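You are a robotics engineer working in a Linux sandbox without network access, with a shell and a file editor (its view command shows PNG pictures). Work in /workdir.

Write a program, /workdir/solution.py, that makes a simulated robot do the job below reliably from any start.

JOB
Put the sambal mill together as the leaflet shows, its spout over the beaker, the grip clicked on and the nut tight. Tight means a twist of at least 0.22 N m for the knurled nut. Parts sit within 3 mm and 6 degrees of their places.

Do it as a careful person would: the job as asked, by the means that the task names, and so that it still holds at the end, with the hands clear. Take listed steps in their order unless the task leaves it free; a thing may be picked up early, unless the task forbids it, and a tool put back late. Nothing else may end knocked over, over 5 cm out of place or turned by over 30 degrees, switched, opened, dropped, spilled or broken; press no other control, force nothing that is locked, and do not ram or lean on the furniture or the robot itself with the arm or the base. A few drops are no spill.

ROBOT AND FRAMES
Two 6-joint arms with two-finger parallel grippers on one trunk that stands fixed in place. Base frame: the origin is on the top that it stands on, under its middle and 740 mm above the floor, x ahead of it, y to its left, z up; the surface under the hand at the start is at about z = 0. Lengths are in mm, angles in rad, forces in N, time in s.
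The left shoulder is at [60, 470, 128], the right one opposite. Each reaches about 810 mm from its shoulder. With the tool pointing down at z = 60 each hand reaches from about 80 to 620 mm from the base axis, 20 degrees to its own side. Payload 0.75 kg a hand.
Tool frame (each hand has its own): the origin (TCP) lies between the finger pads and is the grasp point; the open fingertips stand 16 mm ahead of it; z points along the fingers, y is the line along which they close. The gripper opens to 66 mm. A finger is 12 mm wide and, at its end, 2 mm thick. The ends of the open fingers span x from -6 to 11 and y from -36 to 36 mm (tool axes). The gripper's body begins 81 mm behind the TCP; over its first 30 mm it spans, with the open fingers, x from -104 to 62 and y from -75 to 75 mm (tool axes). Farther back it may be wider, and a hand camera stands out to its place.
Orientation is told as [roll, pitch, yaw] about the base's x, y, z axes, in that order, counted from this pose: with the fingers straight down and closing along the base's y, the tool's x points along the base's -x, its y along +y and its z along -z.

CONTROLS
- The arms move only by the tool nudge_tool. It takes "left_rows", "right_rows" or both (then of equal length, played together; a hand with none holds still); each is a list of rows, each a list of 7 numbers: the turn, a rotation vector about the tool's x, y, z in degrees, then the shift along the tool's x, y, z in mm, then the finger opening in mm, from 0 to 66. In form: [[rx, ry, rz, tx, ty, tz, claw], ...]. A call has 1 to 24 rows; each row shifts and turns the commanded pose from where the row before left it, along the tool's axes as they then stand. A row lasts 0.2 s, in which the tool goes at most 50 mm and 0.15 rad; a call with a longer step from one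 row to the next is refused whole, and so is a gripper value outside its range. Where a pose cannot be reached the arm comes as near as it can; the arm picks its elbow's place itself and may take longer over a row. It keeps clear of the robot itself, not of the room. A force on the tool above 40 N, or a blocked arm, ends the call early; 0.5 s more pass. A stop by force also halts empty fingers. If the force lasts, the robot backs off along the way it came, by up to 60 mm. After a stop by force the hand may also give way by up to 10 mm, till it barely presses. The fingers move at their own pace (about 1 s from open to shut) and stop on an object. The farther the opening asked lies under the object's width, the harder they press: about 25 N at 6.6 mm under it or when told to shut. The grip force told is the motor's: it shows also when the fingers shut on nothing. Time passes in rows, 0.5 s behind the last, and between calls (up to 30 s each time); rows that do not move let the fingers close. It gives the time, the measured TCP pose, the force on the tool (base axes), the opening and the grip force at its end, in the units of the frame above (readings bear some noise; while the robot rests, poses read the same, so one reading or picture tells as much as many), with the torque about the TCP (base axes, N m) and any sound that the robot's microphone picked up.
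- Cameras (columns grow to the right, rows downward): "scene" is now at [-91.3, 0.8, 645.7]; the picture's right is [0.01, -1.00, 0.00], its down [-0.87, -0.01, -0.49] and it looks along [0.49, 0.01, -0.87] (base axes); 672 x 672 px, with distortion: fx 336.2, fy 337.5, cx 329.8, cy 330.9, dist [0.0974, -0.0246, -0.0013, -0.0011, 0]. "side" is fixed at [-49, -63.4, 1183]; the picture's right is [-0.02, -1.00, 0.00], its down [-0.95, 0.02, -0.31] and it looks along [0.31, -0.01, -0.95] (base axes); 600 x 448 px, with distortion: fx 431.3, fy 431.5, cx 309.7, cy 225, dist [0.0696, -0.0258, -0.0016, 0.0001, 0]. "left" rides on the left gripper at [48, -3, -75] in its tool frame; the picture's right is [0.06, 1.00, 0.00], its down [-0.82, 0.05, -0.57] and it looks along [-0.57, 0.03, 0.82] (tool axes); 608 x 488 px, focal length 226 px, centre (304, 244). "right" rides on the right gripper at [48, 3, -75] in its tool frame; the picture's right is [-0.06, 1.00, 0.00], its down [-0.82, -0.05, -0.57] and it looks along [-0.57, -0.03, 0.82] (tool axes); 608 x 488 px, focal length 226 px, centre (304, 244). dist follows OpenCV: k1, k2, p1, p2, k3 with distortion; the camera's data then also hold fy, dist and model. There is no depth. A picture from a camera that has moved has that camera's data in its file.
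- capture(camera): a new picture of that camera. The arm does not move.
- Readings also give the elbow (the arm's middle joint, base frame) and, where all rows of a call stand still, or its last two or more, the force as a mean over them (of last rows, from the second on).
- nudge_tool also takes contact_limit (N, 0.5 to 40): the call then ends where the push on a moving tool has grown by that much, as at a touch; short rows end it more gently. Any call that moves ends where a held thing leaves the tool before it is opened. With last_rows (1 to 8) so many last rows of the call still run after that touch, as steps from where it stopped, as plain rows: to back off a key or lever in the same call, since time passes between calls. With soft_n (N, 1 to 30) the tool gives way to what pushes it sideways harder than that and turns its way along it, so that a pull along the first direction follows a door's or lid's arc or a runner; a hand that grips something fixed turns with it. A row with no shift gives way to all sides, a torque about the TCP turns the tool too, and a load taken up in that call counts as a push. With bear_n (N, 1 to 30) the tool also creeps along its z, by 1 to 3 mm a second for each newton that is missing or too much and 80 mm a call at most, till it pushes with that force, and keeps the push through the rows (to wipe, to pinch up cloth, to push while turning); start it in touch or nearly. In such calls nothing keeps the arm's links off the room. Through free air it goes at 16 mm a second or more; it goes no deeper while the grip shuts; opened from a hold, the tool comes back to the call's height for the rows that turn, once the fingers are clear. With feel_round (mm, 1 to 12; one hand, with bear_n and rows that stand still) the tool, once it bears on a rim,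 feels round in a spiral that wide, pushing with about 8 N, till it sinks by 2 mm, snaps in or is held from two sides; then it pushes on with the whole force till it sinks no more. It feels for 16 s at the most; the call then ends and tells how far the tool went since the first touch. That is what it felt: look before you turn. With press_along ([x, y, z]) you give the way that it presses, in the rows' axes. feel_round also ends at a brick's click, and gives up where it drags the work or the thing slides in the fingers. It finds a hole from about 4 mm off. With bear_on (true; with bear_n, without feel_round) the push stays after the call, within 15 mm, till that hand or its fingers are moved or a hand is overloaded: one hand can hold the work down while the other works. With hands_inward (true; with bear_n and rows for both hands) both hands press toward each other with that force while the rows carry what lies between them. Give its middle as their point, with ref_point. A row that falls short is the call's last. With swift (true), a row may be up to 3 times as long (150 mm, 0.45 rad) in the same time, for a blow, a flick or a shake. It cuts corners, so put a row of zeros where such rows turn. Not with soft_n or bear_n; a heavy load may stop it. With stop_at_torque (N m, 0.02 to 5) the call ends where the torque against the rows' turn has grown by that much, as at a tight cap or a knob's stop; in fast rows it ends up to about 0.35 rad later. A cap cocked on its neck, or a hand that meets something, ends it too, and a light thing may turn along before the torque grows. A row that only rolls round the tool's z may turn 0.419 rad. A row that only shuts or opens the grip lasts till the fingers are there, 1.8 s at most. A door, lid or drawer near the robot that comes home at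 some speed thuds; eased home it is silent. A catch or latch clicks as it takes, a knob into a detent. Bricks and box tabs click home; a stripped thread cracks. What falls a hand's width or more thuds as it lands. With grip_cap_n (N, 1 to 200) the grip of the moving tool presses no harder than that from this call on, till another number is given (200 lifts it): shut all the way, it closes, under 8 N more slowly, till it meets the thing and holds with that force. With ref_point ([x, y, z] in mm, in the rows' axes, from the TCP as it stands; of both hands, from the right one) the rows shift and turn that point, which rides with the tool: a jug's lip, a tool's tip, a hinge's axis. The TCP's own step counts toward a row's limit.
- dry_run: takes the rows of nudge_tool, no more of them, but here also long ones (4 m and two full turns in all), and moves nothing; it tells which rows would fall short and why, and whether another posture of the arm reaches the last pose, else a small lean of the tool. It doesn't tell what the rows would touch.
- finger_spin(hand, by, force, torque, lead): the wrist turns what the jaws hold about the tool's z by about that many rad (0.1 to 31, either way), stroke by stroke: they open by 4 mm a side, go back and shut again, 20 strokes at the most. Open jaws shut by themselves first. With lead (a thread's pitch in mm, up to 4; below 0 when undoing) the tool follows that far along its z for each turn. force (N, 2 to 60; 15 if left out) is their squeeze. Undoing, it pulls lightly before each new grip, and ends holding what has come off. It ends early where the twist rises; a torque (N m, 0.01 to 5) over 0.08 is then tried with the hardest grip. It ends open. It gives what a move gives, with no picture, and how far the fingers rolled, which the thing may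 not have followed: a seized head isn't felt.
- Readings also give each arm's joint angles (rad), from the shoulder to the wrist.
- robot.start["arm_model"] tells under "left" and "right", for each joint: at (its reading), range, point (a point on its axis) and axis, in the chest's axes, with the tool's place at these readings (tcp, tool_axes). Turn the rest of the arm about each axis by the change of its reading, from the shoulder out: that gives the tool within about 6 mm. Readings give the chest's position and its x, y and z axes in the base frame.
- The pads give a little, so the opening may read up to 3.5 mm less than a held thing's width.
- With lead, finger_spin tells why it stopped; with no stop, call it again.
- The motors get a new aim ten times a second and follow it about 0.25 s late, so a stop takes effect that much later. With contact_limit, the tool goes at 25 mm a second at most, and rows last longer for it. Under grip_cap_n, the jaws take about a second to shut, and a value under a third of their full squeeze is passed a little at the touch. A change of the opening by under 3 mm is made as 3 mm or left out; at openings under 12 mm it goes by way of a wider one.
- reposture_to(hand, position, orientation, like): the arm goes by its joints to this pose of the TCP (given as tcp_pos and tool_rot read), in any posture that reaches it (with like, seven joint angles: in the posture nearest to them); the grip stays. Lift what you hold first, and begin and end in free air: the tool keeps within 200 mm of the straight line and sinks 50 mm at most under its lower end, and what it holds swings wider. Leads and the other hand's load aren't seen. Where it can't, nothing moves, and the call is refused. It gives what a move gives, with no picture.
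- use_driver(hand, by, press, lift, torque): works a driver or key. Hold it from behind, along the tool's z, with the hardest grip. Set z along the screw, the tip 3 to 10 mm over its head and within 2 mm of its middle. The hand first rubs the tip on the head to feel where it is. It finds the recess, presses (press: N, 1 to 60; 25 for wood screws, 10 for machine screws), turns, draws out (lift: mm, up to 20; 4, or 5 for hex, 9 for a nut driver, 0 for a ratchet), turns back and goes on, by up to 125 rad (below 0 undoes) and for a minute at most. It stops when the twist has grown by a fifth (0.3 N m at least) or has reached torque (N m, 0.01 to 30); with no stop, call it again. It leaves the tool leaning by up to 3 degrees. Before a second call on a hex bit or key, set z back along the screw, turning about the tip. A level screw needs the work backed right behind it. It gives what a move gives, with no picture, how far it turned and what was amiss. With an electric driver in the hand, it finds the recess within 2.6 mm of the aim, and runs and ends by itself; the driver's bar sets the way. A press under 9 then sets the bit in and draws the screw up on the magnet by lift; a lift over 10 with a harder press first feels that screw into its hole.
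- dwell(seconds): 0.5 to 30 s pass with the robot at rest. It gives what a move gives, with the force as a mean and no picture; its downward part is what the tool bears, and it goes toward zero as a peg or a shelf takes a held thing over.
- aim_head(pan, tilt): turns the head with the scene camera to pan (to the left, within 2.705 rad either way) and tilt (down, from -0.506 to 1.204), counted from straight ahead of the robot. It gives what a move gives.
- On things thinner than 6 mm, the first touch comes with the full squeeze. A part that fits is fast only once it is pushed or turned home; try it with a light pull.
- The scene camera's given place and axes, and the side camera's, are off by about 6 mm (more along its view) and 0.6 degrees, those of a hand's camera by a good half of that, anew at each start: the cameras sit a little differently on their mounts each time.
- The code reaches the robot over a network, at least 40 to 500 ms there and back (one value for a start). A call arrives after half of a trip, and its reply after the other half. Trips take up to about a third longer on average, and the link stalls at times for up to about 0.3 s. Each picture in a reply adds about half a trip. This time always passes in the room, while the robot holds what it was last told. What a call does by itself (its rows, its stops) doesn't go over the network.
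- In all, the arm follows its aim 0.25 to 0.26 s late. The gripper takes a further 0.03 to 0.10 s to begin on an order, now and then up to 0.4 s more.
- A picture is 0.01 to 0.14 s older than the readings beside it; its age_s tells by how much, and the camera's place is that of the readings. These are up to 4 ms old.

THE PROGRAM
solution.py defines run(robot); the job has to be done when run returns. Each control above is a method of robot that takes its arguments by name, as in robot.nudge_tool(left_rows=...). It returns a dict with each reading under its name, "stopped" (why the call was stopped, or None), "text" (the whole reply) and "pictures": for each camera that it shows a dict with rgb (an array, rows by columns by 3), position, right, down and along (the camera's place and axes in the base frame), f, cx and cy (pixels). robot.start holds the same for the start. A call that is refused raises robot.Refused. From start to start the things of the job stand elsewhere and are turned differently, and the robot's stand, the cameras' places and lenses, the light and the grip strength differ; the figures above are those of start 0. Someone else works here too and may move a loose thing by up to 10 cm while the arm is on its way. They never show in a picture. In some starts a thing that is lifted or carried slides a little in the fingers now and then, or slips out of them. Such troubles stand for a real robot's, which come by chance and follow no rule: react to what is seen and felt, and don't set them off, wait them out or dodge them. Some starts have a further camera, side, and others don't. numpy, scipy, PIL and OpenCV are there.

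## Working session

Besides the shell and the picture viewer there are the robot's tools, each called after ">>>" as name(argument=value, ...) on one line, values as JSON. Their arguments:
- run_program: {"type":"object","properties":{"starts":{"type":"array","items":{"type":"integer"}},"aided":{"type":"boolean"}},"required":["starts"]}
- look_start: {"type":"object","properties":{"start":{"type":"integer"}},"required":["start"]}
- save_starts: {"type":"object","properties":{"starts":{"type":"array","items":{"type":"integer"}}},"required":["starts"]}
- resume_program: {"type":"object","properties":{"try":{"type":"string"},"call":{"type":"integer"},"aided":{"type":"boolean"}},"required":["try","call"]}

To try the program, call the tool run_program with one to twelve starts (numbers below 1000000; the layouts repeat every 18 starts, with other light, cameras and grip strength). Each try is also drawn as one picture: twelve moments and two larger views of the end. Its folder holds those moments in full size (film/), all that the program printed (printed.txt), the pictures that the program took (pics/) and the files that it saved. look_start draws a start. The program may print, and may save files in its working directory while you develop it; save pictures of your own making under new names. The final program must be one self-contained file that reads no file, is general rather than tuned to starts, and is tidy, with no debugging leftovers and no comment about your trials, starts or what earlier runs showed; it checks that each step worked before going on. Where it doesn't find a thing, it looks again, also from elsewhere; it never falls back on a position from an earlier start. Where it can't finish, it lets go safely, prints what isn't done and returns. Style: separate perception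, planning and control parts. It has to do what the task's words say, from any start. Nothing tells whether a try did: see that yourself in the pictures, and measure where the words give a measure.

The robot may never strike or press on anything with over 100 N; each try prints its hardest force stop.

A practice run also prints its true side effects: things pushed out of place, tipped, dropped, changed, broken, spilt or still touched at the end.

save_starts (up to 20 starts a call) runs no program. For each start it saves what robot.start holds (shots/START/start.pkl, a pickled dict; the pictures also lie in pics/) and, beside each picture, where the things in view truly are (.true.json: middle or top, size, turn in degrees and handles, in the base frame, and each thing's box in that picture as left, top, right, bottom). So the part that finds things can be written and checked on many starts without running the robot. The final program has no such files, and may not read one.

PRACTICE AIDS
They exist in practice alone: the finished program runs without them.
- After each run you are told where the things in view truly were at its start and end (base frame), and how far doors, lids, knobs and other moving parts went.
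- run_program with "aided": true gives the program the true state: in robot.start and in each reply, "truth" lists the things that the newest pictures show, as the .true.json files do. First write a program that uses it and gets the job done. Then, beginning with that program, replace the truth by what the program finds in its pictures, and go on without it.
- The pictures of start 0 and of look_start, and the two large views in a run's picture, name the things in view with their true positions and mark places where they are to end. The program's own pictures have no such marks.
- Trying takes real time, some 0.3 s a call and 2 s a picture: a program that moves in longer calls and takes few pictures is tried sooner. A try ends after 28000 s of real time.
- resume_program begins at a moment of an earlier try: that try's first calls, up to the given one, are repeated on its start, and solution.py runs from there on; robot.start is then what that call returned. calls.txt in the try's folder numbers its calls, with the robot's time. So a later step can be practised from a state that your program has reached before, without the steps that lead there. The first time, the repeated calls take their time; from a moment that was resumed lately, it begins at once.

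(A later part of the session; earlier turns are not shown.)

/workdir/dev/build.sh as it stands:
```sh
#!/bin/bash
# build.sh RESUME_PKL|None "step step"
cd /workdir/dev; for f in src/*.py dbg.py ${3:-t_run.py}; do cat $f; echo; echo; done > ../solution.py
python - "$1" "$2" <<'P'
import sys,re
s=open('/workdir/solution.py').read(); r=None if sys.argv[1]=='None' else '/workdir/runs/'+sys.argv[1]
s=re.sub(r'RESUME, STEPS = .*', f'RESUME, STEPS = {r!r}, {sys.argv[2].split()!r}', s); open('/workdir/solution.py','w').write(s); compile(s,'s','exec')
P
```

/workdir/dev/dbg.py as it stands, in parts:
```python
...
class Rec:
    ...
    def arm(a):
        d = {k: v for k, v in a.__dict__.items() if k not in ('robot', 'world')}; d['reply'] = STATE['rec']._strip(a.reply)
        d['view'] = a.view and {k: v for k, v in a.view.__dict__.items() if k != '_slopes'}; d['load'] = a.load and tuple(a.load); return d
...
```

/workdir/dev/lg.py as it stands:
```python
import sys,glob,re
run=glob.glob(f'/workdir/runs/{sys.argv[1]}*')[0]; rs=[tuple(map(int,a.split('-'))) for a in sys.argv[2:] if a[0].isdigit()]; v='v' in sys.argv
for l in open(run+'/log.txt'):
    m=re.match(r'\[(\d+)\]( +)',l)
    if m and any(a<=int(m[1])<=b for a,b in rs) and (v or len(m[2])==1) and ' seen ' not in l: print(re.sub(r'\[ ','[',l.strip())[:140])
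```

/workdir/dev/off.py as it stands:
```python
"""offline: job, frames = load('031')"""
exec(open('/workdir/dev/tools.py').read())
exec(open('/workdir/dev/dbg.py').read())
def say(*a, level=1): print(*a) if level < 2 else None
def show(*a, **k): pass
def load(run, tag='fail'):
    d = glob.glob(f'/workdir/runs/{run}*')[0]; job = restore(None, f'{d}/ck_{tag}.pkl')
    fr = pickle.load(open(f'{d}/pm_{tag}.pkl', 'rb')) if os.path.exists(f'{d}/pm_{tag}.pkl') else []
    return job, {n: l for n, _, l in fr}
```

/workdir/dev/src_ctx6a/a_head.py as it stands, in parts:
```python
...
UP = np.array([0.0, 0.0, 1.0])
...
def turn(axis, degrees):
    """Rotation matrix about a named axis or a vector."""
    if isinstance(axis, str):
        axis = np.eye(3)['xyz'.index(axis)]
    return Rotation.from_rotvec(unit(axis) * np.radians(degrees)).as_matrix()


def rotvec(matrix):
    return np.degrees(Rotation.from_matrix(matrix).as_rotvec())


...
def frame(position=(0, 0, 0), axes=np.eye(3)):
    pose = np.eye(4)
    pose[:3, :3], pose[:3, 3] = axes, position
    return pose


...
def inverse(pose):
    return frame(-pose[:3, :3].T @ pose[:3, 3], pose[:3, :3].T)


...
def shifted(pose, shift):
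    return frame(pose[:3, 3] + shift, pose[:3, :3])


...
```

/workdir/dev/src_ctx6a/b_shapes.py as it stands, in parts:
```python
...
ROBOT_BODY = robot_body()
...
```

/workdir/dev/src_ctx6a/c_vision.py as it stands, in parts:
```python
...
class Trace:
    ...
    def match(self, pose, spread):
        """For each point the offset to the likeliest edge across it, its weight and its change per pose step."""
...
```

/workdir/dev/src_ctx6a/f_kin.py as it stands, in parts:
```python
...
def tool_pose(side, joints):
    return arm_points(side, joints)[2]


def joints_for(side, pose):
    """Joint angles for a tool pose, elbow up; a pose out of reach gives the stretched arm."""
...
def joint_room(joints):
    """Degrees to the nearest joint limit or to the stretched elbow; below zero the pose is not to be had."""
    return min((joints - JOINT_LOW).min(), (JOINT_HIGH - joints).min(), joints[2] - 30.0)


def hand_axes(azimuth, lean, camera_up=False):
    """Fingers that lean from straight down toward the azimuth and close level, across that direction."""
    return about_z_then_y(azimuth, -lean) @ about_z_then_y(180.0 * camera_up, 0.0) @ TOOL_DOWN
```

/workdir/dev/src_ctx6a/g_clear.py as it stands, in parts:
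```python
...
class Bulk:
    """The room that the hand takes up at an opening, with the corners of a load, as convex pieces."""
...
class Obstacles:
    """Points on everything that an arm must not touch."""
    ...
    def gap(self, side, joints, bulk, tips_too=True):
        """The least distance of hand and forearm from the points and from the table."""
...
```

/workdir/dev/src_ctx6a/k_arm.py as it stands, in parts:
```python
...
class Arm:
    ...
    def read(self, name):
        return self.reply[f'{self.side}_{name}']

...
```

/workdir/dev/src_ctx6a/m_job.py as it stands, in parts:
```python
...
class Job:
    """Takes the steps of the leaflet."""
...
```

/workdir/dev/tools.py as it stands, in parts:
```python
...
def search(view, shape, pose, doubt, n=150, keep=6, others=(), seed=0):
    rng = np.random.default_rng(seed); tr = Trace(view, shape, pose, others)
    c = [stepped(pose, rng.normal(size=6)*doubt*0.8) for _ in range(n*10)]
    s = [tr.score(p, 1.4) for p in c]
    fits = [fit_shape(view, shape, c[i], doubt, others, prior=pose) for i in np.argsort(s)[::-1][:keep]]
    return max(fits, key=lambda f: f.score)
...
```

View /workdir/runs/037_start15/film.png

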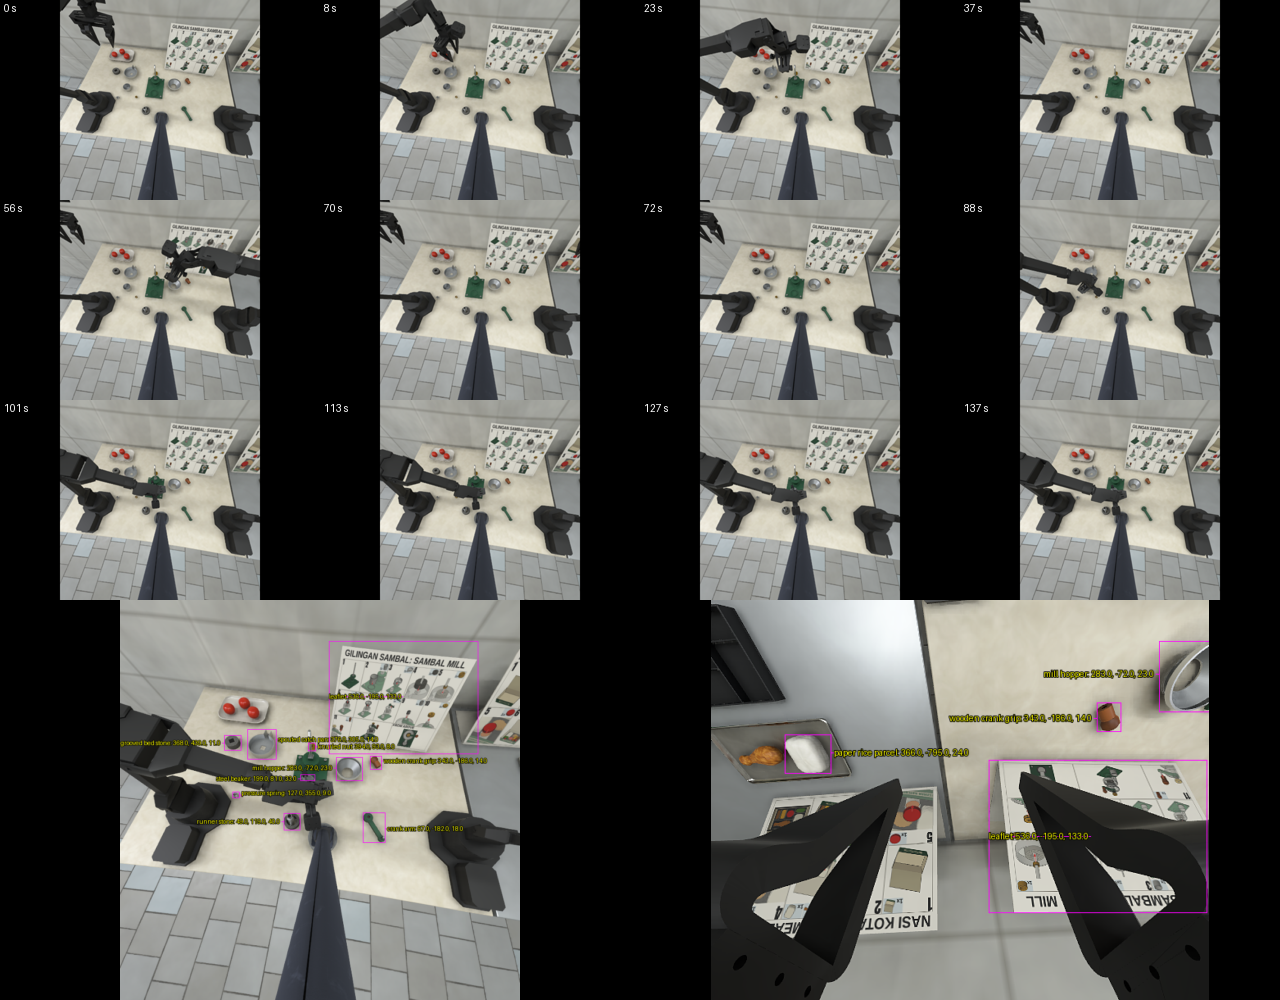

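```bash
cd /workdir/dev; cat > q4.py <<'P'
import pickle,numpy as np,glob,sys,re
np.set_printoptions(suppress=True,precision=0,linewidth=200)
for d in sorted(glob.glob(f'/workdir/runs/{sys.argv[1]}*')):
    try: L=pickle.load(open(d+'/log.pkl','rb'))
    except Exception: continue
    for i,(n,kw,r) in enumerate(L):
        if n=='capture' or n=='start': continue
        side='left' if 'left_rows' in kw else 'right' if 'right_rows' in kw else kw.get('hand')
        if r.get('stopped') or 'short by' in r['text']:
            rows=np.array(kw.get(f'{side}_rows',[[0]*7]))
            if not r.get('stopped') and not rows[:,:6].any(): continue
            m=re.search(r'\(row.*',r['text'])
            print(d.split('/')[-1],i,side,np.array(r[side+'_tcp_pos']),np.degrees(r[side+'_joint angles']),np.array(r[side+'_contact_force']),str(r.get('stopped'))[:90],m and m[0][:110])
P
python q4.py 037; python q4.py 036; python q4.py 035
```

```text
037_start10 776 left [409.  72. 222.] [49. 22.  0. 63.  0. 76. 14.] [ 2. -1.  1.] stopped in row 4 (left hand): the force on the tool passed its limit at 40 N (the readings None
037_start10 785 left [401.  76. 217.] [48. 21.  0. 64.  2. 78. 10.] [-5.  6. -1.] stopped in row 4 (left hand): the force on the tool passed its limit at 40 N (the readings None
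037_start10 793 left [413.  78. 221.] [50. 22.  0. 62. -5. 78. 31.] [ 12. -12.   1.] stopped in row 4 (left hand): the force on the tool passed its limit at 40 N (the readings None
037_start10 804 left [388.  61. 231.] [ 45.  24.   0.  59.  17.  83. -45.] [ 6. -6.  5.] stopped in row 4 (left hand): the held thing left the tool; the commanded pose is now the  None
037_start10 813 left [411.  74. 221.] [49. 22.  0. 63. -1. 76. 21.] [ 10. -10.   0.] stopped in row 4 (left hand): the force on the tool passed its limit at 40 N (the readings None
037_start12 696 left [266.  31. 219.] [66. 25.  0. 56. -3. 97. 70.] [ 0. -2.  0.] stopped in row 4 (left hand): the held thing left the tool; the commanded pose is now the  None
037_start12 698 left [214.   3. 217.] [ 72.  23.   0.  61.  -1.  90. 151.] [ 1. -6.  3.] stopped in row 13 (left hand): the force on the tool passed its limit at 58 N (the reading None
037_start12 699 left [215.   0. 217.] [ 72.  23.   0.  60.  -1.  89. 157.] [-1.  5. -6.] stopped in row 5 (left hand): the force on the tool passed its limit at 51 N (the readings None
037_start12 711 left [256.  46. 214.] [ 67.  24.   0.  60.  -3.  98. 115.] [-4.  8. -4.] stopped in row 1 (left hand): the held thing left the tool; the commanded pose is now the  None
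037_start12 718 left [262.  40. 216.] [66. 24.  0. 58. -4. 98. 99.] [-0.  2. -2.] stopped in row 4 (left hand): the held thing left the tool; the commanded pose is now the  None
037_start12 729 left [259.   5. 216.] [68. 27.  0. 55. -3. 92. 24.] [ 4. -7.  2.] stopped in row 3 (left hand): the force on the tool passed its limit at 52 N (the readings None
037_start12 739 left [266.  29. 217.] [66. 25.  0. 57. -3. 96. 70.] [-1.  5. -2.] stopped in row 4 (left hand): the held thing left the tool; the commanded pose is now the  None
037_start12 747 left [218.  13. 218.] [71. 25.  0. 57. -1. 96. 93.] [ 2. -7.  4.] stopped in row 4 (left hand): the held thing left the tool; the commanded pose is now the  None
037_start12 755 left [266.  31. 218.] [66. 25.  0. 57. -3. 96. 70.] [ 0. -2.  1.] stopped in row 4 (left hand): the held thing left the tool; the commanded pose is now the  None
037_start12 766 left [262.   9. 219.] [67. 26.  0. 55. -3. 92. 26.] [ 4. -8.  5.] stopped in row 1 (left hand): the force on the tool passed its limit at 49 N (the readings None
037_start12 778 left [262.   8. 219.] [67. 26.  0. 55. -3. 92. 26.] [ 2. -5.  3.] stopped in row 1 (left hand): the held thing left the tool; the commanded pose is now the  None
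037_start12 789 left [260.   7. 221.] [68. 26.  0. 55. -3. 92. 21.] [ 3. -4.  3.] stopped in row 2 (left hand): the held thing left the tool; the commanded pose is now the  None
037_start12 796 left [218.  12. 217.] [71. 25.  0. 57. -1. 96. 93.] [ 3. -8.  4.] stopped in row 4 (left hand): the held thing left the tool; the commanded pose is now the  None
037_start12 804 left [265.  31. 218.] [66. 25.  0. 58. -3. 95. 70.] [ 1. -2.  2.] stopped in row 4 (left hand): the held thing left the tool; the commanded pose is now the  None
037_start12 815 left [264.  10. 219.] [67. 26.  0. 55. -3. 93. 26.] [ 3. -5.  2.] stopped in row 1 (left hand): the force on the tool passed its limit at 44 N (the readings None
037_start12 826 left [263.  10. 219.] [67. 26.  0. 55. -3. 93. 26.] [ 1. -3.  1.] stopped in row 1 (left hand): the force on the tool passed its limit at 46 N (the readings None
037_start12 834 left [266.  30. 217.] [67. 25.  0. 57. -4. 96. 70.] [-3.  6. -4.] stopped in row 4 (left hand): the held thing left the tool; the commanded pose is now the  None
037_start12 845 left [258.   5. 220.] [68. 27.  0. 54. -3. 93. 12.] [ 1. -3.  2.] stopped in row 4 (left hand): the held thing left the tool; the commanded pose is now the  None
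037_start12 856 left [255.   1. 219.] [68. 26.  0. 55. -2. 92.  3.] [ 1. -2.  1.] stopped in row 4 (left hand): the held thing left the tool; the commanded pose is now the  None
037_start12 867 left [254.   0. 218.] [69. 26.  0. 55. -3. 92.  8.] [-0.  2. -2.] stopped in row 4 (left hand): the force on the tool passed its limit at 58 N (the readings None
037_start12 878 left [255.   1. 220.] [68. 26.  0. 55. -2. 92.  8.] [ 3. -6.  3.] stopped in row 4 (left hand): the force on the tool passed its limit at 57 N (the readings None
037_start12 890 left [254.   0. 219.] [69. 26.  0. 55. -2. 92.  6.] [ 1. -2.  2.] stopped in row 4 (left hand): the force on the tool passed its limit at 57 N (the readings None
037_start12 901 left [254.   1. 220.] [69. 26.  0. 55. -3. 92.  3.] [ 1. -2. -0.] stopped in row 4 (left hand): the held thing left the tool; the commanded pose is now the  None
037_start12 927 left [218.  12. 217.] [71. 25.  0. 57. -1. 96. 93.] [ 3. -8.  3.] stopped in row 4 (left hand): the held thing left the tool; the commanded pose is now the  None
037_start12 968 left [266.  31. 218.] [66. 25.  0. 57. -3. 96. 64.] [ 1. -2.  2.] stopped in row 2 (left hand): the held thing left the tool; the commanded pose is now the  None
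037_start13 712 right [348. -12. 215.] [ 56.  19.   0.  70.   6.  66. -11.] [-5. -5. -0.] stopped in row 4 (right hand): the force on the tool passed its limit at 40 N (the reading None
037_start14 708 left [320.  89. 215.] [57. 20.  0. 65. -3. 94. 72.] [ 4. -6.  3.] stopped in row 4 (left hand): the held thing left the tool; the commanded pose is now the  None
037_start14 716 left [307. 104. 214.] [ 57.  19.   0.  68.  -3.  97. 118.] [ 6. -7.  5.] stopped in row 4 (left hand): the held thing left the tool; the commanded pose is now the  None
037_start14 725 left [320.  88. 215.] [57. 20.  0. 65. -4. 94. 72.] [ 4. -7.  4.] stopped in row 4 (left hand): the held thing left the tool; the commanded pose is now the  None
037_start15 64 left [146.  70.  89.] [ 90.  19.   0.  96. -27.  75. -64.] [ 1.  9. -1.] None (row 2: the arm would meet the robot's body; short by 7.0 mm and 0.0 rad)
037_start16 693 left [269.  45. 217.] [64. 25.  0. 58. -1. 98. 80.] [ 3. -9.  4.] stopped in row 4 (left hand): the held thing left the tool; the commanded pose is now the  None
037_start16 700 left [226.  20. 218.] [ 69.  25.   0.  56.   2.  98. 123.] [ 0. -3.  2.] stopped in row 4 (left hand): the held thing left the tool; the commanded pose is now the  None
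037_start16 718 left [269.  44. 217.] [64. 25.  0. 57. -1. 99. 78.] [ 5. -7.  5.] stopped in row 4 (left hand): the held thing left the tool; the commanded pose is now the  None
037_start16 725 left [267.  48. 215.] [ 64.  25.   0.  58.  -1.  99. 100.] [ 4. -8.  5.] stopped in row 4 (left hand): the held thing left the tool; the commanded pose is now the  None
037_start16 733 left [269.  44. 217.] [64. 25.  0. 57. -1. 99. 78.] [ 4. -8.  4.] stopped in row 4 (left hand): the held thing left the tool; the commanded pose is now the  None
037_start3 735 left [402.  62. 217.] [51. 28.  0. 54. -2. 86.  6.] [ 8. -8.  3.] stopped in row 4 (left hand): the force on the tool passed its limit at 40 N (the readings None
037_start4 44 left [56. 31. 79.] [ 91.  19.   0.  93.  -1.  66. 112.] [ 2. -2.  3.] None (row 18: the arm would meet the robot's body; short by 14.0 mm and 0.122 rad)
037_start4 99 left [72. 70. 76.] [ 87.  11.   0. 106.   2.  58. 118.] [-2. -8. -1.] stopped in row 7 (left hand): the force on the tool passed its limit at 40 N (the readings None
037_start4 141 left [54. 34. 67.] [ 91.  17.   0.  99.  -1.  57. 117.] [1. 8. 0.] None (row 8: the arm would meet the robot's body; short by 5.0 mm and 0.035 rad)
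037_start4 184 left [54. 34. 68.] [ 91.  18.   0.  98.   0.  60. 115.] [ 1. 10.  1.] None (row 10: the arm would meet the robot's body; short by 3.0 mm and 0.035 rad)
037_start7 326 right [ 266. -273.  109.] [ 69.  -7.   0. 130. -41.  68. -66.] [0. 0. 1.] stopped in row 8 (right hand): the held thing left the tool; the commanded pose is now the None
037_start8 46 left [296. -12.  79.] [  70.   27.    0.   85.  -23.   50. -128.] [-0.  2. -1.] stopped in row 22 (left hand): the held thing left the tool; the commanded pose is now the None
037_start8 459 right [ 416. -244.   98.] [ 48.  13.   0. 106. -40.  62. -80.] [-2. -3. -0.] stopped in row 7 (right hand): the held thing left the tool; the commanded pose is now the None
037_start8 926 right [396. -13. 222.] [ 50.  19.   0.  72.  15.  55. -22.] [-1.  1.  1.] stopped in row 4 (right hand): the force on the tool passed its limit at 40 N (the reading None
037_start9 752 right [ 133. -327.   26.] [ 51. -11.   0. 147.  12.  59.  25.] [ 2. -1.  4.] None (row 1: the arm would meet the robot's body; short by 3.0 mm and 0.0 rad)
037_start9 769 right [ 128. -327.   44.] [  52.  -14.    0.  146.   11.   64. -153.] [0. 0. 3.] None (row 3: the arm would meet the robot's body; short by 3.0 mm and 0.0 rad)
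037_start9 783 right [ 133. -329.   62.] [ 64. -31.   0. 152.  -1.  58.  46.] [-2.  0.  2.] None (row 2: the arm would meet the robot's body; short by 10.0 mm and 0.017 rad)
037_start9 797 right [ 131. -329.   63.] [ 65. -31.   0. 152.  -1.  58.  47.] [-0.  0.  3.] None (row 2: the arm would meet the robot's body; short by 9.0 mm and 0.017 rad)
037_start9 811 right [ 131. -328.   63.] [ 65. -31.   0. 152.  -1.  58.  47.] [2. 0. 3.] None (row 2: the arm would meet the robot's body; short by 11.0 mm and 0.017 rad)
037_start9 825 right [ 132. -328.   61.] [ 64. -31.   0. 152.  -1.  57.  47.] [ 2. -0.  4.] None (row 2: the arm would meet the robot's body; short by 9.0 mm and 0.017 rad)
035_start1 829 right [321. -28. 227.] [ 64.  23.   0.  61. -12.  84.  37.] [4. 9. 4.] stopped in row 4 (right hand): the held thing left the tool; the commanded pose is now the None
035_start1 838 right [312.  -9. 225.] [63. 21.  0. 63. -5. 78. 12.] [5. 8. 4.] stopped in row 1 (right hand): the held thing left the tool; the commanded pose is now the None
035_start1 847 right [312. -10. 226.] [63. 21.  0. 63. -6. 78. 12.] [4. 8. 4.] stopped in row 1 (right hand): the held thing left the tool; the commanded pose is now the None
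035_start1 856 right [318. -16. 227.] [64. 22.  0. 62. -9. 80. 27.] [3. 8. 3.] stopped in row 4 (right hand): the held thing left the tool; the commanded pose is now the None
035_start2 592 right [283. -20. 195.] [ 64.   1.   0. 109.  -5.  20. 175.] [ 0. -1.  2.] None (row 1: joint 6 at its end (1 is at the shoulder); short by 3.0 mm and 0.017 rad)
035_start2 597 right [283. -19. 188.] [ 64.   2.   0. 110.  -4.  16. 175.] [-5. -7.  6.] None (row 8: joint 6 at its end (1 is at the shoulder); short by 4.0 mm and 0.017 rad)
035_start2 599 right [283. -19. 187.] [ 64.   2.   0. 111.  -3.  16. 175.] [ -8. -10.   8.] None (row 8: joint 6 at its end (1 is at the shoulder); short by 5.0 mm and 0.017 rad)
035_start2 601 right [283. -19. 187.] [ 64.   2.   0. 111.  -2.  15. 174.] [-6. -7.  9.] None (row 7: joint 6 at its end (1 is at the shoulder); short by 4.0 mm and 0.035 rad)
035_start6 298 right [318.  18. 169.] [ 55.  19.   0.  84.  28.  48. 129.] [-0. -0. -0.] stopped in row 6 (right hand): the held thing left the tool; the commanded pose is now the None
```

```bash
cd /workdir/dev; python - <<'P'
import pickle,numpy as np
np.set_printoptions(suppress=True,precision=2,linewidth=200)
L=pickle.load(open('/workdir/runs/037_start12/log.pkl','rb'))
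for i in (696,698): print(i, L[i][2]['stopped'])
for i in range(684,722):
    n,kw,r=L[i]
    if n=='capture': print(i,'cap'); continue
    if 'left_rows' not in kw: print(i,n); continue
    rows=np.array(kw['left_rows'])
    print(i,len(rows),rows[:,:6].sum(0).round(1),rows[-1,6],np.array(r['left_tcp_pos']),np.degrees(r['left_joint angles'])[[0,1,3,4,5,6]].round(1),r['left_contact_force'],r['left_torque'],r['left_gripper_width'],r['left_grip_force'],(r['stopped'] or '')[28:60])
P
python lg.py 037_start12 500-1000 | grep -E "stroke|TWIST|TROUBLE" | cut -c1-150
```

```text
696 stopped in row 4 (left hand): the held thing left the tool; the commanded pose is now the measured one
698 stopped in row 13 (left hand): the force on the tool passed its limit at 58 N (the readings are from after the stop); the commanded pose is now the measured one
684 3 [0. 0. 0. 0. 0. 0.] 0.0 [238.1  26.2 214.6] [ 69.1  24.5  58.3  -2.3  96.6 160.7] [1.2, -7.4, 1.9] [0.19, -0.04, 0.13] 32.9 32.7 
685 4 [ 0.1  0.3 22.9  0.9 -1.1 -0.1] 0.0 [239.4  26.2 214.7] [ 68.9  24.4  58.3  -2.3  96.4 138.4] [-3.9, 6.4, -2.0] [-0.12, 0.01, 0.38] 32.9 33.3 
686 4 [ 0.   0.  22.5  0.3 -1.1  0.1] 0.0 [241.9  26.7 214.9] [ 68.7  24.4  58.3  -2.3  96.4 115.6] [-4.9, 11.3, -4.3] [-0.03, 0.04, 0.29] 33.1 32.7 
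687 4 [-0.  -0.  22.5  0.3 -1.1  0.1] 0.0 [245.4  27.1 216. ] [68.3 24.7 57.7 -2.4 96.6 93.2] [-5.7, 14.7, -4.7] [-0.07, -0.2, 0.5] 33.1 33.2 
688 4 [ 0.   0.  22.5  0.3 -1.1 -0. ] 0.0 [252.4  25.1 216.1] [67.8 25.2 56.8 -2.8 96.3 70.7] [0.1, 5.5, -4.4] [0.16, 0.12, 0.19] 31.3 33.3 
689 3 [0. 0. 0. 0. 0. 0.] 47.6 [245.8  23.7 216.1] [68.3 25.2 56.8 -2.3 96.7 70.3] [1.3, -3.3, -0.2] [-0.09, -0.11, 0.08] 47.3 0.1 
690 13 [ -0.1   0.  -90.8   2.    6.1  -0.2] 47.6 [243.   26.7 214.5] [ 68.5  24.6  58.2  -2.3  96.3 160.4] [3.6, -7.1, 0.6] [-0.07, -0.08, -0.1] 47.3 0.0 
691 3 [ 0.   0.   0.4  0.1 -0.8  0. ] 47.6 [240.4  26.3 216.1] [ 68.8  24.1  58.6  -2.3  96.  160.7] [1.4, -5.0, 2.4] [0.06, 0.12, 0.1] 47.3 0.2 
692 3 [0. 0. 0. 0. 0. 0.] 0.0 [238.1  26.7 216.1] [ 69.   24.1  58.6  -2.1  96.3 160.7] [-3.7, 6.6, -0.9] [-0.18, 0.07, 0.02] 32.9 33.0 
693 4 [-0.1 -0.1 23.   0.4 -1.3  0.7] 0.0 [240.1  27.6 216.2] [ 68.8  24.1  58.5  -2.3  96.4 138.1] [-2.0, 3.5, 0.1] [0.18, -0.06, 0.39] 33.1 33.0 
694 4 [ 0.   0.  22.5  0.3 -1.1  0.1] 0.0 [244.4  30.2 216.7] [ 68.3  24.3  58.2  -2.6  97.1 115.6] [-4.3, 13.0, -1.8] [0.17, 0.13, 0.32] 32.8 33.4 
695 4 [-0.  -0.  22.5  0.3 -1.1  0.1] 0.0 [252.4  30.7 217. ] [67.6 24.8 57.3 -2.9 97.2 92.4] [-2.4, 15.4, -3.9] [-0.1, -0.15, -0.09] 30.2 32.6 
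696 4 [ 0.   0.  22.5  0.3 -1.1 -0. ] 0.0 [265.5  31.3 218.7] [66.4 25.2 56.4 -3.5 96.7 70. ] [0.5, -1.6, 0.3] [0.11, 0.01, 0.03] 0.0 26.0 : the held thing left the tool; 
697 3 [0. 0. 0. 0. 0. 0.] 47.6 [265.3  31.2 218.7] [66.3 25.2 56.4 -3.3 96.7 70.1] [-1.5, 4.2, -3.2] [0.01, -0.05, 0.03] 47.3 0.0 
698 13 [  0.8   1.6 -87.4  40.    3.8  -4.2] 47.6 [214.4   2.9 216.7] [ 72.1  22.8  60.8  -1.   89.8 150.9] [1.3, -6.4, 2.8] [0.07, -0.04, 0.12] 50.6 0.1 ): the force on the tool passed 
699 5 [ -1.   -4.9 -12.  -28.5  -6.8  -4.8] 47.6 [215.4   0.2 217.1] [ 72.1  23.1  60.3  -1.   89.5 156.9] [-0.9, 4.7, -5.7] [0.08, 0.18, -0.08] 48.1 2.1 : the force on the tool passed i
700 3 [0. 0. 0. 0. 0. 0.] 62.1 [215.2   1.2 217.1] [ 72.1  23.1  60.3  -1.   89.9 156.9] [0.0, 1.6, -0.2] [-0.03, 0.05, -0.06] 61.9 0.0 
701 6 [  0.    0.    0.    4.4  -2.6 -42.1] 62.1 [214.7   2.2 260.7] [ 72.1  25.1  48.5  -1.   99.5 156.9] [-4.4, 14.3, -8.3] [-0.13, 0.01, -0.02] 61.9 0.1 
702 nudge_tool
703 14 [ -3.7  -2.9  83.6 -23.    5.7  -2.2] 47.6 [227.2  27.4 259.1] [ 70.2  25.1  48.5  -2.2 105.2  71.1] [-0.8, 2.4, -2.7] [-0.1, -0.1, -0.04] 48.1 0.1 
704 cap
705 15 [ -0.7   0.2 -90.1  -6.3   2.2  18.1] 47.6 [231.3  29.3 236. ] [ 69.6  24.1  54.8  -1.9 100.6 160.8] [4.8, -13.0, 3.5] [-0.02, 0.02, 0.01] 48.1 0.1 
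706 5 [ 0.  -0.6 -0.2 -1.  -3.  27. ] 47.6 [233.7  30.  209. ] [ 69.4  23.6  60.8  -2.2  95.7 160.7] [4.6, -11.9, 2.9] [0.14, 0.01, -0.02] 48.1 0.0 
707 3 [ 0.1 -0.  -0.3  0.7 -3.   0.3] 47.6 [237.9  30.1 213.1] [ 68.9  23.5  60.2  -2.1  95.7 160.6] [4.7, -10.8, 4.0] [0.09, 0.08, 0.1] 48.1 0.0 
708 3 [0. 0. 0. 0. 0. 0.] 0.0 [237.8  30.1 213.1] [ 68.9  23.5  60.2  -2.1  95.7 160.6] [2.8, -7.1, 1.0] [0.13, 0.03, -0.01] 32.8 33.2 
709 4 [ 0.1  0.1 22.8  2.2 -2.8  0.6] 0.0 [241.8  34.  213.1] [ 68.4  23.7  59.8  -2.5  96.7 138.7] [-5.3, 12.7, -1.0] [-0.07, -0.08, 0.48] 32.8 33.3 
710 4 [ 0.   0.  22.5  0.3 -1.1  0.1] 0.0 [255.6  44.3 213.6] [ 66.7  23.7  59.7  -3.3  98.  115.2] [0.0, 28.0, 0.8] [-0.05, 0.16, -0.14] 9.4 14.3 
711 4 [-0.  -0.  22.5  0.3 -1.1  0.1] 0.0 [256.4  45.9 214. ] [ 66.6  23.7  59.7  -3.4  98.2 115. ] [-4.1, 8.3, -4.0] [-0.12, -0.04, 0.0] 0.0 25.4 : the held thing left the tool; 
712 3 [0. 0. 0. 0. 0. 0.] 47.6 [256.8  44.6 214.1] [ 66.6  23.7  59.7  -3.4  97.9 115. ] [1.4, -2.9, 1.9] [0.07, 0.09, 0.02] 47.3 0.0 
713 12 [  2.3   1.7 -43.6  24.7   0.2  -2.4] 47.6 [240.9  27.8 214.9] [ 68.7  23.7  59.4  -2.4  95.5 160.7] [3.5, -6.7, 2.8] [-0.08, 0.01, -0.09] 47.3 0.1 
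714 3 [ 0.   0.   0.4  0.1 -0.7  0. ] 47.6 [240.6  29.2 214.8] [ 68.7  23.7  59.4  -2.4  95.9 160.8] [-2.1, 6.3, -3.0] [0.02, -0.04, 0.08] 47.3 0.1 
715 3 [0. 0. 0. 0. 0. 0.] 0.0 [238.1  28.3 214.7] [ 69.   23.8  59.4  -2.2  96.  160.7] [0.2, 0.5, 0.1] [0.0, 0.25, -0.01] 32.8 32.9 
716 4 [-0.   0.1 23.   2.2 -1.4  0.5] 0.0 [241.4  32.8 215.1] [ 68.6  23.9  59.2  -2.7  97.1 138.8] [-3.8, 9.5, 0.4] [0.29, 0.07, 0.5] 32.8 33.2 
717 4 [ 0.   0.  22.5  0.3 -1.1  0.1] 0.0 [249.2  35.9 215. ] [ 67.7  24.1  58.9  -2.9  97.4 115.4] [-5.4, 24.0, 0.5] [0.02, 0.0, -0.09] 29.3 33.0 
718 4 [-0.  -0.  22.5  0.3 -1.1  0.1] 0.0 [261.5  39.7 215.9] [66.4 24.4 58.2 -3.6 97.5 98.7] [-0.3, 1.9, -1.9] [-0.13, -0.05, -0.13] 0.0 26.3 : the held thing left the tool; 
719 3 [0. 0. 0. 0. 0. 0.] 47.6 [261.   39.7 215.9] [66.4 24.4 58.2 -3.5 97.6 98.9] [0.3, -0.4, 0.9] [0.11, 0.02, 0.01] 47.5 0.1 
720 10 [  1.    1.5 -59.4  26.7   3.5  -0.4] 47.6 [239.   26.3 212. ] [ 69.1  24.5  58.8  -2.4  96.2 161. ] [2.0, -2.0, 1.0] [-0.12, -0.02, -0.12] 47.5 0.0 
721 3 [ 0.   0.   0.4  0.1 -0.7  0. ] 47.6 [239.1  25.6 211.2] [ 69.1  24.4  59.   -2.4  95.8 161.1] [3.1, -9.6, 2.6] [-0.08, -0.11, 0.1] 47.5 0.1 
[528] stroke 207.50 [0.14 0.09 0.14 0.1 0.14 0.08 0.08] [-inf -inf -inf -inf -inf -inf -inf]
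[539] stroke 206.84 [0.13 0.15 0.16 0.12 0.13 0.16 0.18] [-inf -inf -inf -inf -inf -inf -inf]
[550] stroke 206.19 [0.15 0.15 0.2 0.13 0.19 0.17 0.13] [-inf -inf -inf -inf -inf -inf -inf]
[561] stroke 205.53 [0.14 0.17 0.13 0.13 0.15 0.14 0.19] [0. 0.02 -0.03 0.01 0.01 -0.02 0.06]
[572] stroke 204.88 [0.17 0.15 0.2 0.16 0.15 0.17 0.15] [0.03 0. 0.05 0.04 0. 0.02 -0.01]
[583] stroke 204.22 [0.16 0.18 0.19 0.17 0.18 0.15 0.15] [0.02 0.03 0.03 0.04 0.03 -0.01 0. ]
[594] stroke 203.56 [0.15 0.17 0.14 0.18 0.17 0.14 0.13] [0. 0.02 -0.03 0.05 0.02 -0.01 -0.02]
[605] stroke 202.91 [0.13 0.16 0.15 0.14 0.15 0.16 0.12] [-0.02 0.01 -0.01 0.01 0. 0.01 -0.03]
[616] stroke 202.25 [0.11 0.17 0.13 0.11 0.19 0.17 0.19] [-0.04 0.02 -0.02 -0.03 0.04 0.02 0.05]
[627] stroke 201.59 [0.14 0.16 0.11 0.15 0.12 0.14 0.16] [0. 0. -0.04 0.02 -0.03 -0.02 0.01]
[638] stroke 200.94 [0.12 0.14 0.13 0.18 0.1 0.13 0.13] [-0.02 -0.02 -0.02 0.04 -0.05 -0.02 -0.02]
[649] stroke 200.28 [0.15 0.16 0.1 0.15 0.14 0.15 0.13] [0.01 0. -0.04 0.01 -0.01 0. -0.02]
[660] stroke 199.62 [0.16 0.15 0.19 0.17 0.2 0.21 0.13] [0.02 -0.01 0.05 0.02 0.05 0.06 -0.01]
[671] stroke 198.97 [0.15 0.19 0.13 0.16 0.17 0.13 0.14] [0.01 0.03 -0.01 0.01 0.02 -0.02 0.01]
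[682] stroke 198.50 [0.14 0.2 0.13 0.13 0.14 0.29 0.48] [-0.01 0.04 -0.01 -0.02 -0.01 0.14 0.34]
[690] stroke 198.50 [0.38 0.29 0.5 0.19] [0.23 0.13 0.36 0.04]
[698] stroke 198.50 [0.39 0.32 -0.09 0.03] [0.24 0.16 -0.23 -0.12]
[699] TROUBLE the left arm was held up
[713] stroke 198.50 [0.48 -0.14 0. ] [-inf -inf -inf]
[720] stroke 198.50 [0.5 -0.09 -0.13] [-inf -inf -inf]
[731] stroke 198.50 [0.38 0.54 0.39 0.4 0.3 0.36 -0.13] [-inf -inf -inf -inf -inf -inf -inf]
[741] stroke 198.50 [0.34 0.53 0.04 -0.03] [-inf -inf -inf -inf]
[749] stroke 198.50 [0.56 0.23 -0.03] [-inf -inf -inf]
[757] stroke 198.50 [0.32 0.48 0.39 0.03] [-inf -inf -inf -inf]
[768] stroke 198.50 [0.31 0.49 0.42 0.3 0.36 0.31 0.07] [-inf -inf -inf -inf -inf -inf -inf]
[780] stroke 198.50 [0.33 0.45 0.45 0.33 0.3 0.12 0.05] [-inf -inf -inf -inf -inf -inf -inf]
[791] stroke 198.50 [0.36 0.46 0.41 0.22 0.56 0.2 -0.02] [0.03 -0.03 -0.01 -0.11 0.26 -0.11 -0.07]
[798] stroke 198.50 [0.48 0.17 -0.01] [0.14 -0.3 -0.42]
[806] stroke 198.50 [0.39 0.45 0.36 0.01] [0.05 -0.02 -0.05 -0.3 ]
[817] stroke 198.50 [0.38 0.45 0.4 0.46 0.49 0.34 0.12] [0.04 -0.02 -0.01 0.15 0.16 0.09 0.1 ]
[828] stroke 198.50 [0.37 0.47 0.46 0.46 0.48 0.29 0.1 ] [0.03 -0.01 0.05 0.15 0.15 0.03 0.09]
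[836] stroke 198.50 [0.4 0.43 0.34 0.03] [0.06 -0.04 -0.07 -0.29]
[847] stroke 198.50 [0.39 0.46 0.4 0.41 0.41 0.32 0.11] [0.05 -0.01 -0.01 0.09 0.08 0.07 0.1 ]
[858] stroke 198.50 [0.4 0.42 0.46 0.5 0.49 0.45 -0.06] [0.06 -0.05 0.05 0.18 0.16 0.2 -0.07]
[869] stroke 198.50 [0.43 0.4 0.41 0.45 0.41 0.44 -0.1 ] [0.09 -0.07 -0.01 0.14 0.08 0.18 -0.12]
[880] stroke 198.50 [0.44 0.44 0.45 0.42 0.37 0.42 -0.09] [0.1 -0.03 0.04 0.1 0.04 0.16 -0.1 ]
[892] stroke 198.50 [0.46 0.41 0.49 0.53 0.41 0.38 -0.09] [0.12 -0.07 0.08 0.22 0.08 0.12 -0.1 ]
[903] stroke 198.50 [0.45 0.46 0.47 0.52 0.42 0.43 0.04] [0.11 -0.01 0.05 0.21 0.09 0.17 0.03]
[914] stroke 198.50 [0.44 0.47 0.5 0.33 0.51 0.39 0.45] [0.1 -0.01 0.09 0.02 0.18 0.14 0.43]
[922] stroke 198.50 [0.49 0.38 0.45 0.28] [0.15 -0.09 0.04 -0.03]
[929] stroke 198.50 [0.63 0.39 0. ] [0.29 -0.08 -0.41]
[937] stroke 198.50 [0.49 0.39 0.44 0.43] [0.15 -0.08 0.03 0.11]
[945] stroke 198.50 [0.53 0.36 0.48 0.47] [0.19 -0.11 0.07 0.15]
[953] stroke 198.50 [0.51 0.35 0.47 0.43] [0.17 -0.12 0.05 0.11]
[961] stroke 198.50 [0.48 0.41 0.46 0.46] [0.14 -0.07 0.05 0.15]
[970] stroke 198.50 [0.46 0.38 0.46 0.35 0. ] [0.12 -0.09 0.05 0.03 -0.33]
[971] TWIST [0.16 0.2 0.18 0.22 0.21 0.43 0.19]
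```

```bash
cd /workdir; cat runs/037_start12/printed.txt | tail -30; ls runs/037_start12 | head -50
```

```text
[699] TROUBLE the left arm was held up
[971] TWIST [0.16 0.2 0.18 0.22 0.21 0.43 0.19]
find@26 beaker@67 pan@127 stone@187 spacer@238 runner@297 hopper@352 crank@417 spring@467 nut@513 tighten@971 grip@1060 click@1082
calls.txt
ck_beaker.pkl
ck_click.pkl
ck_crank.pkl
ck_find.pkl
ck_grip.pkl
ck_hopper.pkl
ck_nut.pkl
ck_pan.pkl
ck_runner.pkl
ck_spacer.pkl
ck_spring.pkl
ck_stone.pkl
ck_t699.pkl
ck_tighten.pkl
film
film.png
fits
log.pkl
log.txt
pics
pm_t699.pkl
printed.txt
solution.py
```

```bash
cd /workdir/dev
cat > t_dry.py <<'P'
RESUME, STEPS = None, []
def run(robot):
    job = Job(robot); arm = job.arms['left']
    def dry(poses):
        poses = [arm.command] + poses
        rows = [[round(float(v), 4) for v in (*rotvec(s[:3, :3]), *s[:3, 3], 66)] for s in [inverse(a) @ b for a, b in zip(poses, poses[1:])]]
        r = robot.dry_run(left_rows=rows); print({k: v for k, v in r.items() if k != 'text'}); print(r['text']); print('--')
    A = hand_axes(0, 0)
    dry([frame((250, 100, 150), A), frame((0, 50, 150), A), frame((250, 100, 100), A), frame((30, 0, 100), A), frame((250, 100, 100), A)])
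    dry([frame((250, 100, 150), A), frame((150, 100, 150), A), frame((100, 100, 150), A), frame((50, 100, 150), A), frame((0, 100, 150), A), frame((-50, 100, 150), A)])
    dry([frame((250, 300, 100), A), frame((60, 400, 100), A)])
P
./build.sh None "" t_dry.py
```

```text
(no output)
```

>>> run_program(starts=[4])

```text
start 4: the program ran to its end; ended at 1 s after 3 calls; force stops 0; side effects: none; picture: runs/038_start4/film.png
truly, at the start (base frame, mm): steel beaker middle [75.0, 138.0, 23.0], turned -2.0 degrees; spouted catch pan middle [326.0, 154.0, 14.0], turned -92.0 degrees; grooved bed stone middle [36.0, 225.0, 11.0], turned -76.0 degrees; brass spacer middle [36.0, 301.0, 5.0], turned -81.0 degrees; runner stone middle [247.0, -7.0, 40.0], turned 119.0 degrees; mill hopper middle [220.0, -123.0, 23.0], turned 177.0 degrees; crank arm middle [104.0, -107.0, 18.0], turned -120.0 degrees; pressure spring middle [145.0, 237.0, 9.0], turned -82.0 degrees; knurled nut middle [205.0, -408.0, 8.0], turned -39.0 degrees; wooden crank grip middle [-100.0, -205.0, 14.0], turned 77.0 degrees; leaflet middle [411.0, -148.0, 133.0], turned -91.0 degrees; tomato middle [391.0, 450.0, 24.0], turned -90.0 degrees; tomato middle [436.0, 390.0, 25.0], turned -50.0 degrees; tomato middle [386.0, 335.0, 25.0], turned -10.0 degrees; enamel plate middle [411.0, 390.0, 8.0], turned -90.0 degrees
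truly, at the end (base frame, mm): steel beaker middle [75.0, 138.0, 23.0], turned -2.0 degrees; spouted catch pan middle [326.0, 154.0, 14.0], turned -92.0 degrees; grooved bed stone middle [36.0, 225.0, 11.0], turned -76.0 degrees; brass spacer middle [36.0, 301.0, 5.0], turned -81.0 degrees; runner stone middle [247.0, -7.0, 40.0], turned 119.0 degrees; mill hopper middle [220.0, -123.0, 23.0], turned 177.0 degrees; crank arm middle [104.0, -107.0, 18.0], turned -120.0 degrees; pressure spring middle [145.0, 237.0, 9.0], turned -82.0 degrees; knurled nut middle [205.0, -408.0, 8.0], turned -39.0 degrees; wooden crank grip middle [-100.0, -205.0, 14.0], turned 77.0 degrees; leaflet middle [411.0, -148.0, 133.0], turned -91.0 degrees; tomato middle [391.0, 450.0, 24.0], turned -90.0 degrees; tomato middle [436.0, 390.0, 25.0], turned -50.0 degrees; tomato middle [386.0, 335.0, 25.0], turned -10.0 degrees; enamel plate middle [411.0, 390.0, 8.0], turned -90.0 degrees
{'stopped': None, 'left hand would fall short': "row 2, 4 (row 2: the arm would meet the robot's body; short by 14.0 mm and 0.0 rad; another posture of the arm reaches the last pose)", 'pictures': {}}
left hand would fall short: row 2, 4 (row 2: the arm would meet the robot's body; short by 14.0 mm and 0.0 rad; another posture of the arm reaches the last pose)
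--
{'stopped': None, 'every row is in reach': '', 'pictures': {}}
every row is in reach
--
{'stopped': None, 'left hand would fall short': "row 2 (row 2: the arm would meet the robot's body; short by 99.0 mm and 0.0 rad; no clear posture reaches the last pose from here)", 'pictures': {}}
left hand would fall short: row 2 (row 2: the arm would meet the robot's body; short by 99.0 mm and 0.0 rad; no clear posture reaches the last pose from here)
--
```

```bash
cd /workdir/dev; cat > t_dry.py <<'P'
RESUME, STEPS = None, []
def run(robot):
    job = Job(robot); arm = job.arms['left']; rng = np.random.default_rng(1); out = []
    obs = Obstacles(ROBOT_BODY); bulk = Bulk(66.0)
    def dry(poses, claw):
        poses = [arm.command] + poses
        rows = [[round(float(v), 4) for v in (*rotvec(s[:3, :3]), *s[:3, 3], claw)] for s in [inverse(a) @ b for a, b in zip(poses, poses[1:])]]
        return robot.dry_run(left_rows=rows)['text']
    while len(out) < 700:
        foot = len(out) % 2
        centre = np.array([60, 470.]) if foot else np.array([0, 0.])
        ang = rng.uniform(-150, 30) if foot else rng.uniform(-60, 140)
        z = rng.choice([18, 25, 40, 60, 100, 150, 220, 260]) if not foot else rng.choice([18, 25, 40, 60, 100])
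        up = rng.random() < 0.5; lean = rng.uniform(0, 50); az = rng.uniform(0, 360); claw = float(rng.choice([20, 46, 66]))
        d = turn('z', ang) @ (1., 0, 0); axes = hand_axes(az, lean, up)
        line = [frame(np.r_[centre, z] + d * r, axes) for r in np.arange(330, 20, -4.)]
        js = [joints_for('left', p) for p in line]; gaps = [obs.gap('left', j, bulk, False) if joint_room(j) > 2 else np.nan for j in js]
        good = [i for i, g in enumerate(gaps) if g < 0]
        last = good[0] + 3 if good else max([i for i, g in enumerate(gaps) if g == g], default=-1)
        first = last - 20
        if first < 0 or last >= len(line) or np.isnan(gaps[first:last - 2]).any(): continue
        j0 = arm.joints; way = [tool_pose('left', j0 + s * (js[first] - j0)) for s in (1 / 3, 2 / 3)]
        way = [shifted(p, UP * 60) for p in way]
        try: text = dry(way + line[first:last + 1], claw)
        except robot.Refused as e: text = 'REFUSED ' + str(e)
        out.append(dict(foot=foot, poses=way + line[first:last + 1], claw=claw, text=text, up=up, lean=lean))
    pickle.dump(out, open('dry.pkl', 'wb'))
P
./build.sh None "" t_dry.py
```

```text
(no output)
```

>>> run_program(starts=[4], aided=true)

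```text
start 4: the program ran to its end; ended at 209 s after 700 calls; force stops 0; side effects: none; picture: runs/039_start4/film.png
truly, at the start (base frame, mm): steel beaker middle [75.0, 138.0, 23.0], turned -2.0 degrees; spouted catch pan middle [326.0, 154.0, 14.0], turned -92.0 degrees; grooved bed stone middle [36.0, 225.0, 11.0], turned -76.0 degrees; brass spacer middle [36.0, 301.0, 5.0], turned -81.0 degrees; runner stone middle [247.0, -7.0, 40.0], turned 119.0 degrees; mill hopper middle [220.0, -123.0, 23.0], turned 177.0 degrees; crank arm middle [104.0, -107.0, 18.0], turned -120.0 degrees; pressure spring middle [145.0, 237.0, 9.0], turned -82.0 degrees; knurled nut middle [205.0, -408.0, 8.0], turned -39.0 degrees; wooden crank grip middle [-100.0, -205.0, 14.0], turned 77.0 degrees; leaflet middle [411.0, -148.0, 133.0], turned -91.0 degrees; tomato middle [391.0, 450.0, 24.0], turned -90.0 degrees; tomato middle [436.0, 390.0, 25.0], turned -50.0 degrees; tomato middle [386.0, 335.0, 25.0], turned -10.0 degrees; enamel plate middle [411.0, 390.0, 8.0], turned -90.0 degrees
truly, at the end (base frame, mm): steel beaker middle [75.0, 138.0, 23.0], turned -2.0 degrees; spouted catch pan middle [326.0, 154.0, 14.0], turned -92.0 degrees; grooved bed stone middle [36.0, 225.0, 11.0], turned -76.0 degrees; brass spacer middle [36.0, 301.0, 5.0], turned -81.0 degrees; runner stone middle [247.0, -7.0, 40.0], turned 119.0 degrees; mill hopper middle [220.0, -123.0, 23.0], turned 177.0 degrees; crank arm middle [104.0, -107.0, 18.0], turned -120.0 degrees; pressure spring middle [145.0, 237.0, 9.0], turned -82.0 degrees; knurled nut middle [205.0, -408.0, 8.0], turned -39.0 degrees; wooden crank grip middle [-100.0, -205.0, 14.0], turned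 77.0 degrees; leaflet middle [411.0, -148.0, 133.0], turned -91.0 degrees; tomato middle [391.0, 450.0, 24.0], turned -90.0 degrees; tomato middle [436.0, 390.0, 25.0], turned -50.0 degrees; tomato middle [386.0, 335.0, 25.0], turned -10.0 degrees; enamel plate middle [411.0, 390.0, 8.0], turned -90.0 degrees
```

```bash
cd /workdir/dev; cat > d1.py <<'P'
exec(open('off.py').read())
import re, collections
D = pickle.load(open('/workdir/runs/039_start4/dry.pkl','rb'))
print(collections.Counter(re.sub(r'[\d.]+','N',(re.search(r'\(row.*?;',d['text']) or re.match('.{0,40}',d['text']))[0]) for d in D))
for d in D[:14]: print(d['foot'], len(d['poses']), d['text'][:200])
P
python d1.py
```

```text
Counter({"(row N: the arm would meet the robot's body;": 534, 'every row is in reach': 161, '(row N: joint N at its end (N is at the shoulder);': 5})
0 23 every row is in reach
1 23 left hand would fall short: row 20, 21, 22, 23 (row 20: the arm would meet the robot's body; short by 5.0 mm and 0.0 rad; no clear posture reaches the last pose from here; it does with the tool turned
0 23 every row is in reach
1 23 left hand would fall short: row 23 (row 23: the arm would meet the robot's body; short by 6.0 mm and 0.0 rad; no clear posture reaches the last pose from here; it does with the tool turned by [0.262, 
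0 23 left hand would fall short: row 20, 21, 22, 23 (row 20: the arm would meet the robot's body; short by 6.0 mm and 0.0 rad; no clear posture reaches the last pose from here)
1 23 left hand would fall short: row 13, 14, 15, 16, 17, 18, 19, 20, 21, 22, 23 (row 13: the arm would meet the robot's body; short by 4.0 mm and 0.0 rad; no clear posture reaches the last pose from here; 
0 23 every row is in reach
1 23 every row is in reach
0 23 every row is in reach
1 23 left hand would fall short: row 12, 13, 14, 15, 16, 17, 18, 19, 20, 21, 22, 23 (row 12: the arm would meet the robot's body; short by 3.0 mm and 0.0 rad; no clear posture reaches the last pose from he
0 23 left hand would fall short: row 19, 20, 21, 22, 23 (row 19: the arm would meet the robot's body; short by 3.0 mm and 0.0 rad; no clear posture reaches the last pose from here; it does with the tool tu
1 23 left hand would fall short: row 12, 13, 14, 15, 16, 17, 18, 19, 20, 21, 22, 23 (row 12: the arm would meet the robot's body; short by 4.0 mm and 0.0 rad; no clear posture reaches the last pose from he
0 23 left hand would fall short: row 23 (row 23: the arm would meet the robot's body; short by 6.0 mm and 0.0 rad; no clear posture reaches the last pose from here; it does with the tool turned by [0.209, 
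1 23 left hand would fall short: row 11, 12, 13, 14, 15, 16, 17, 18, 19, 20, 21, 22, 23 (row 11: the arm would meet the robot's body; short by 4.0 mm and 0.0 rad; no clear posture reaches the last pose fro
```

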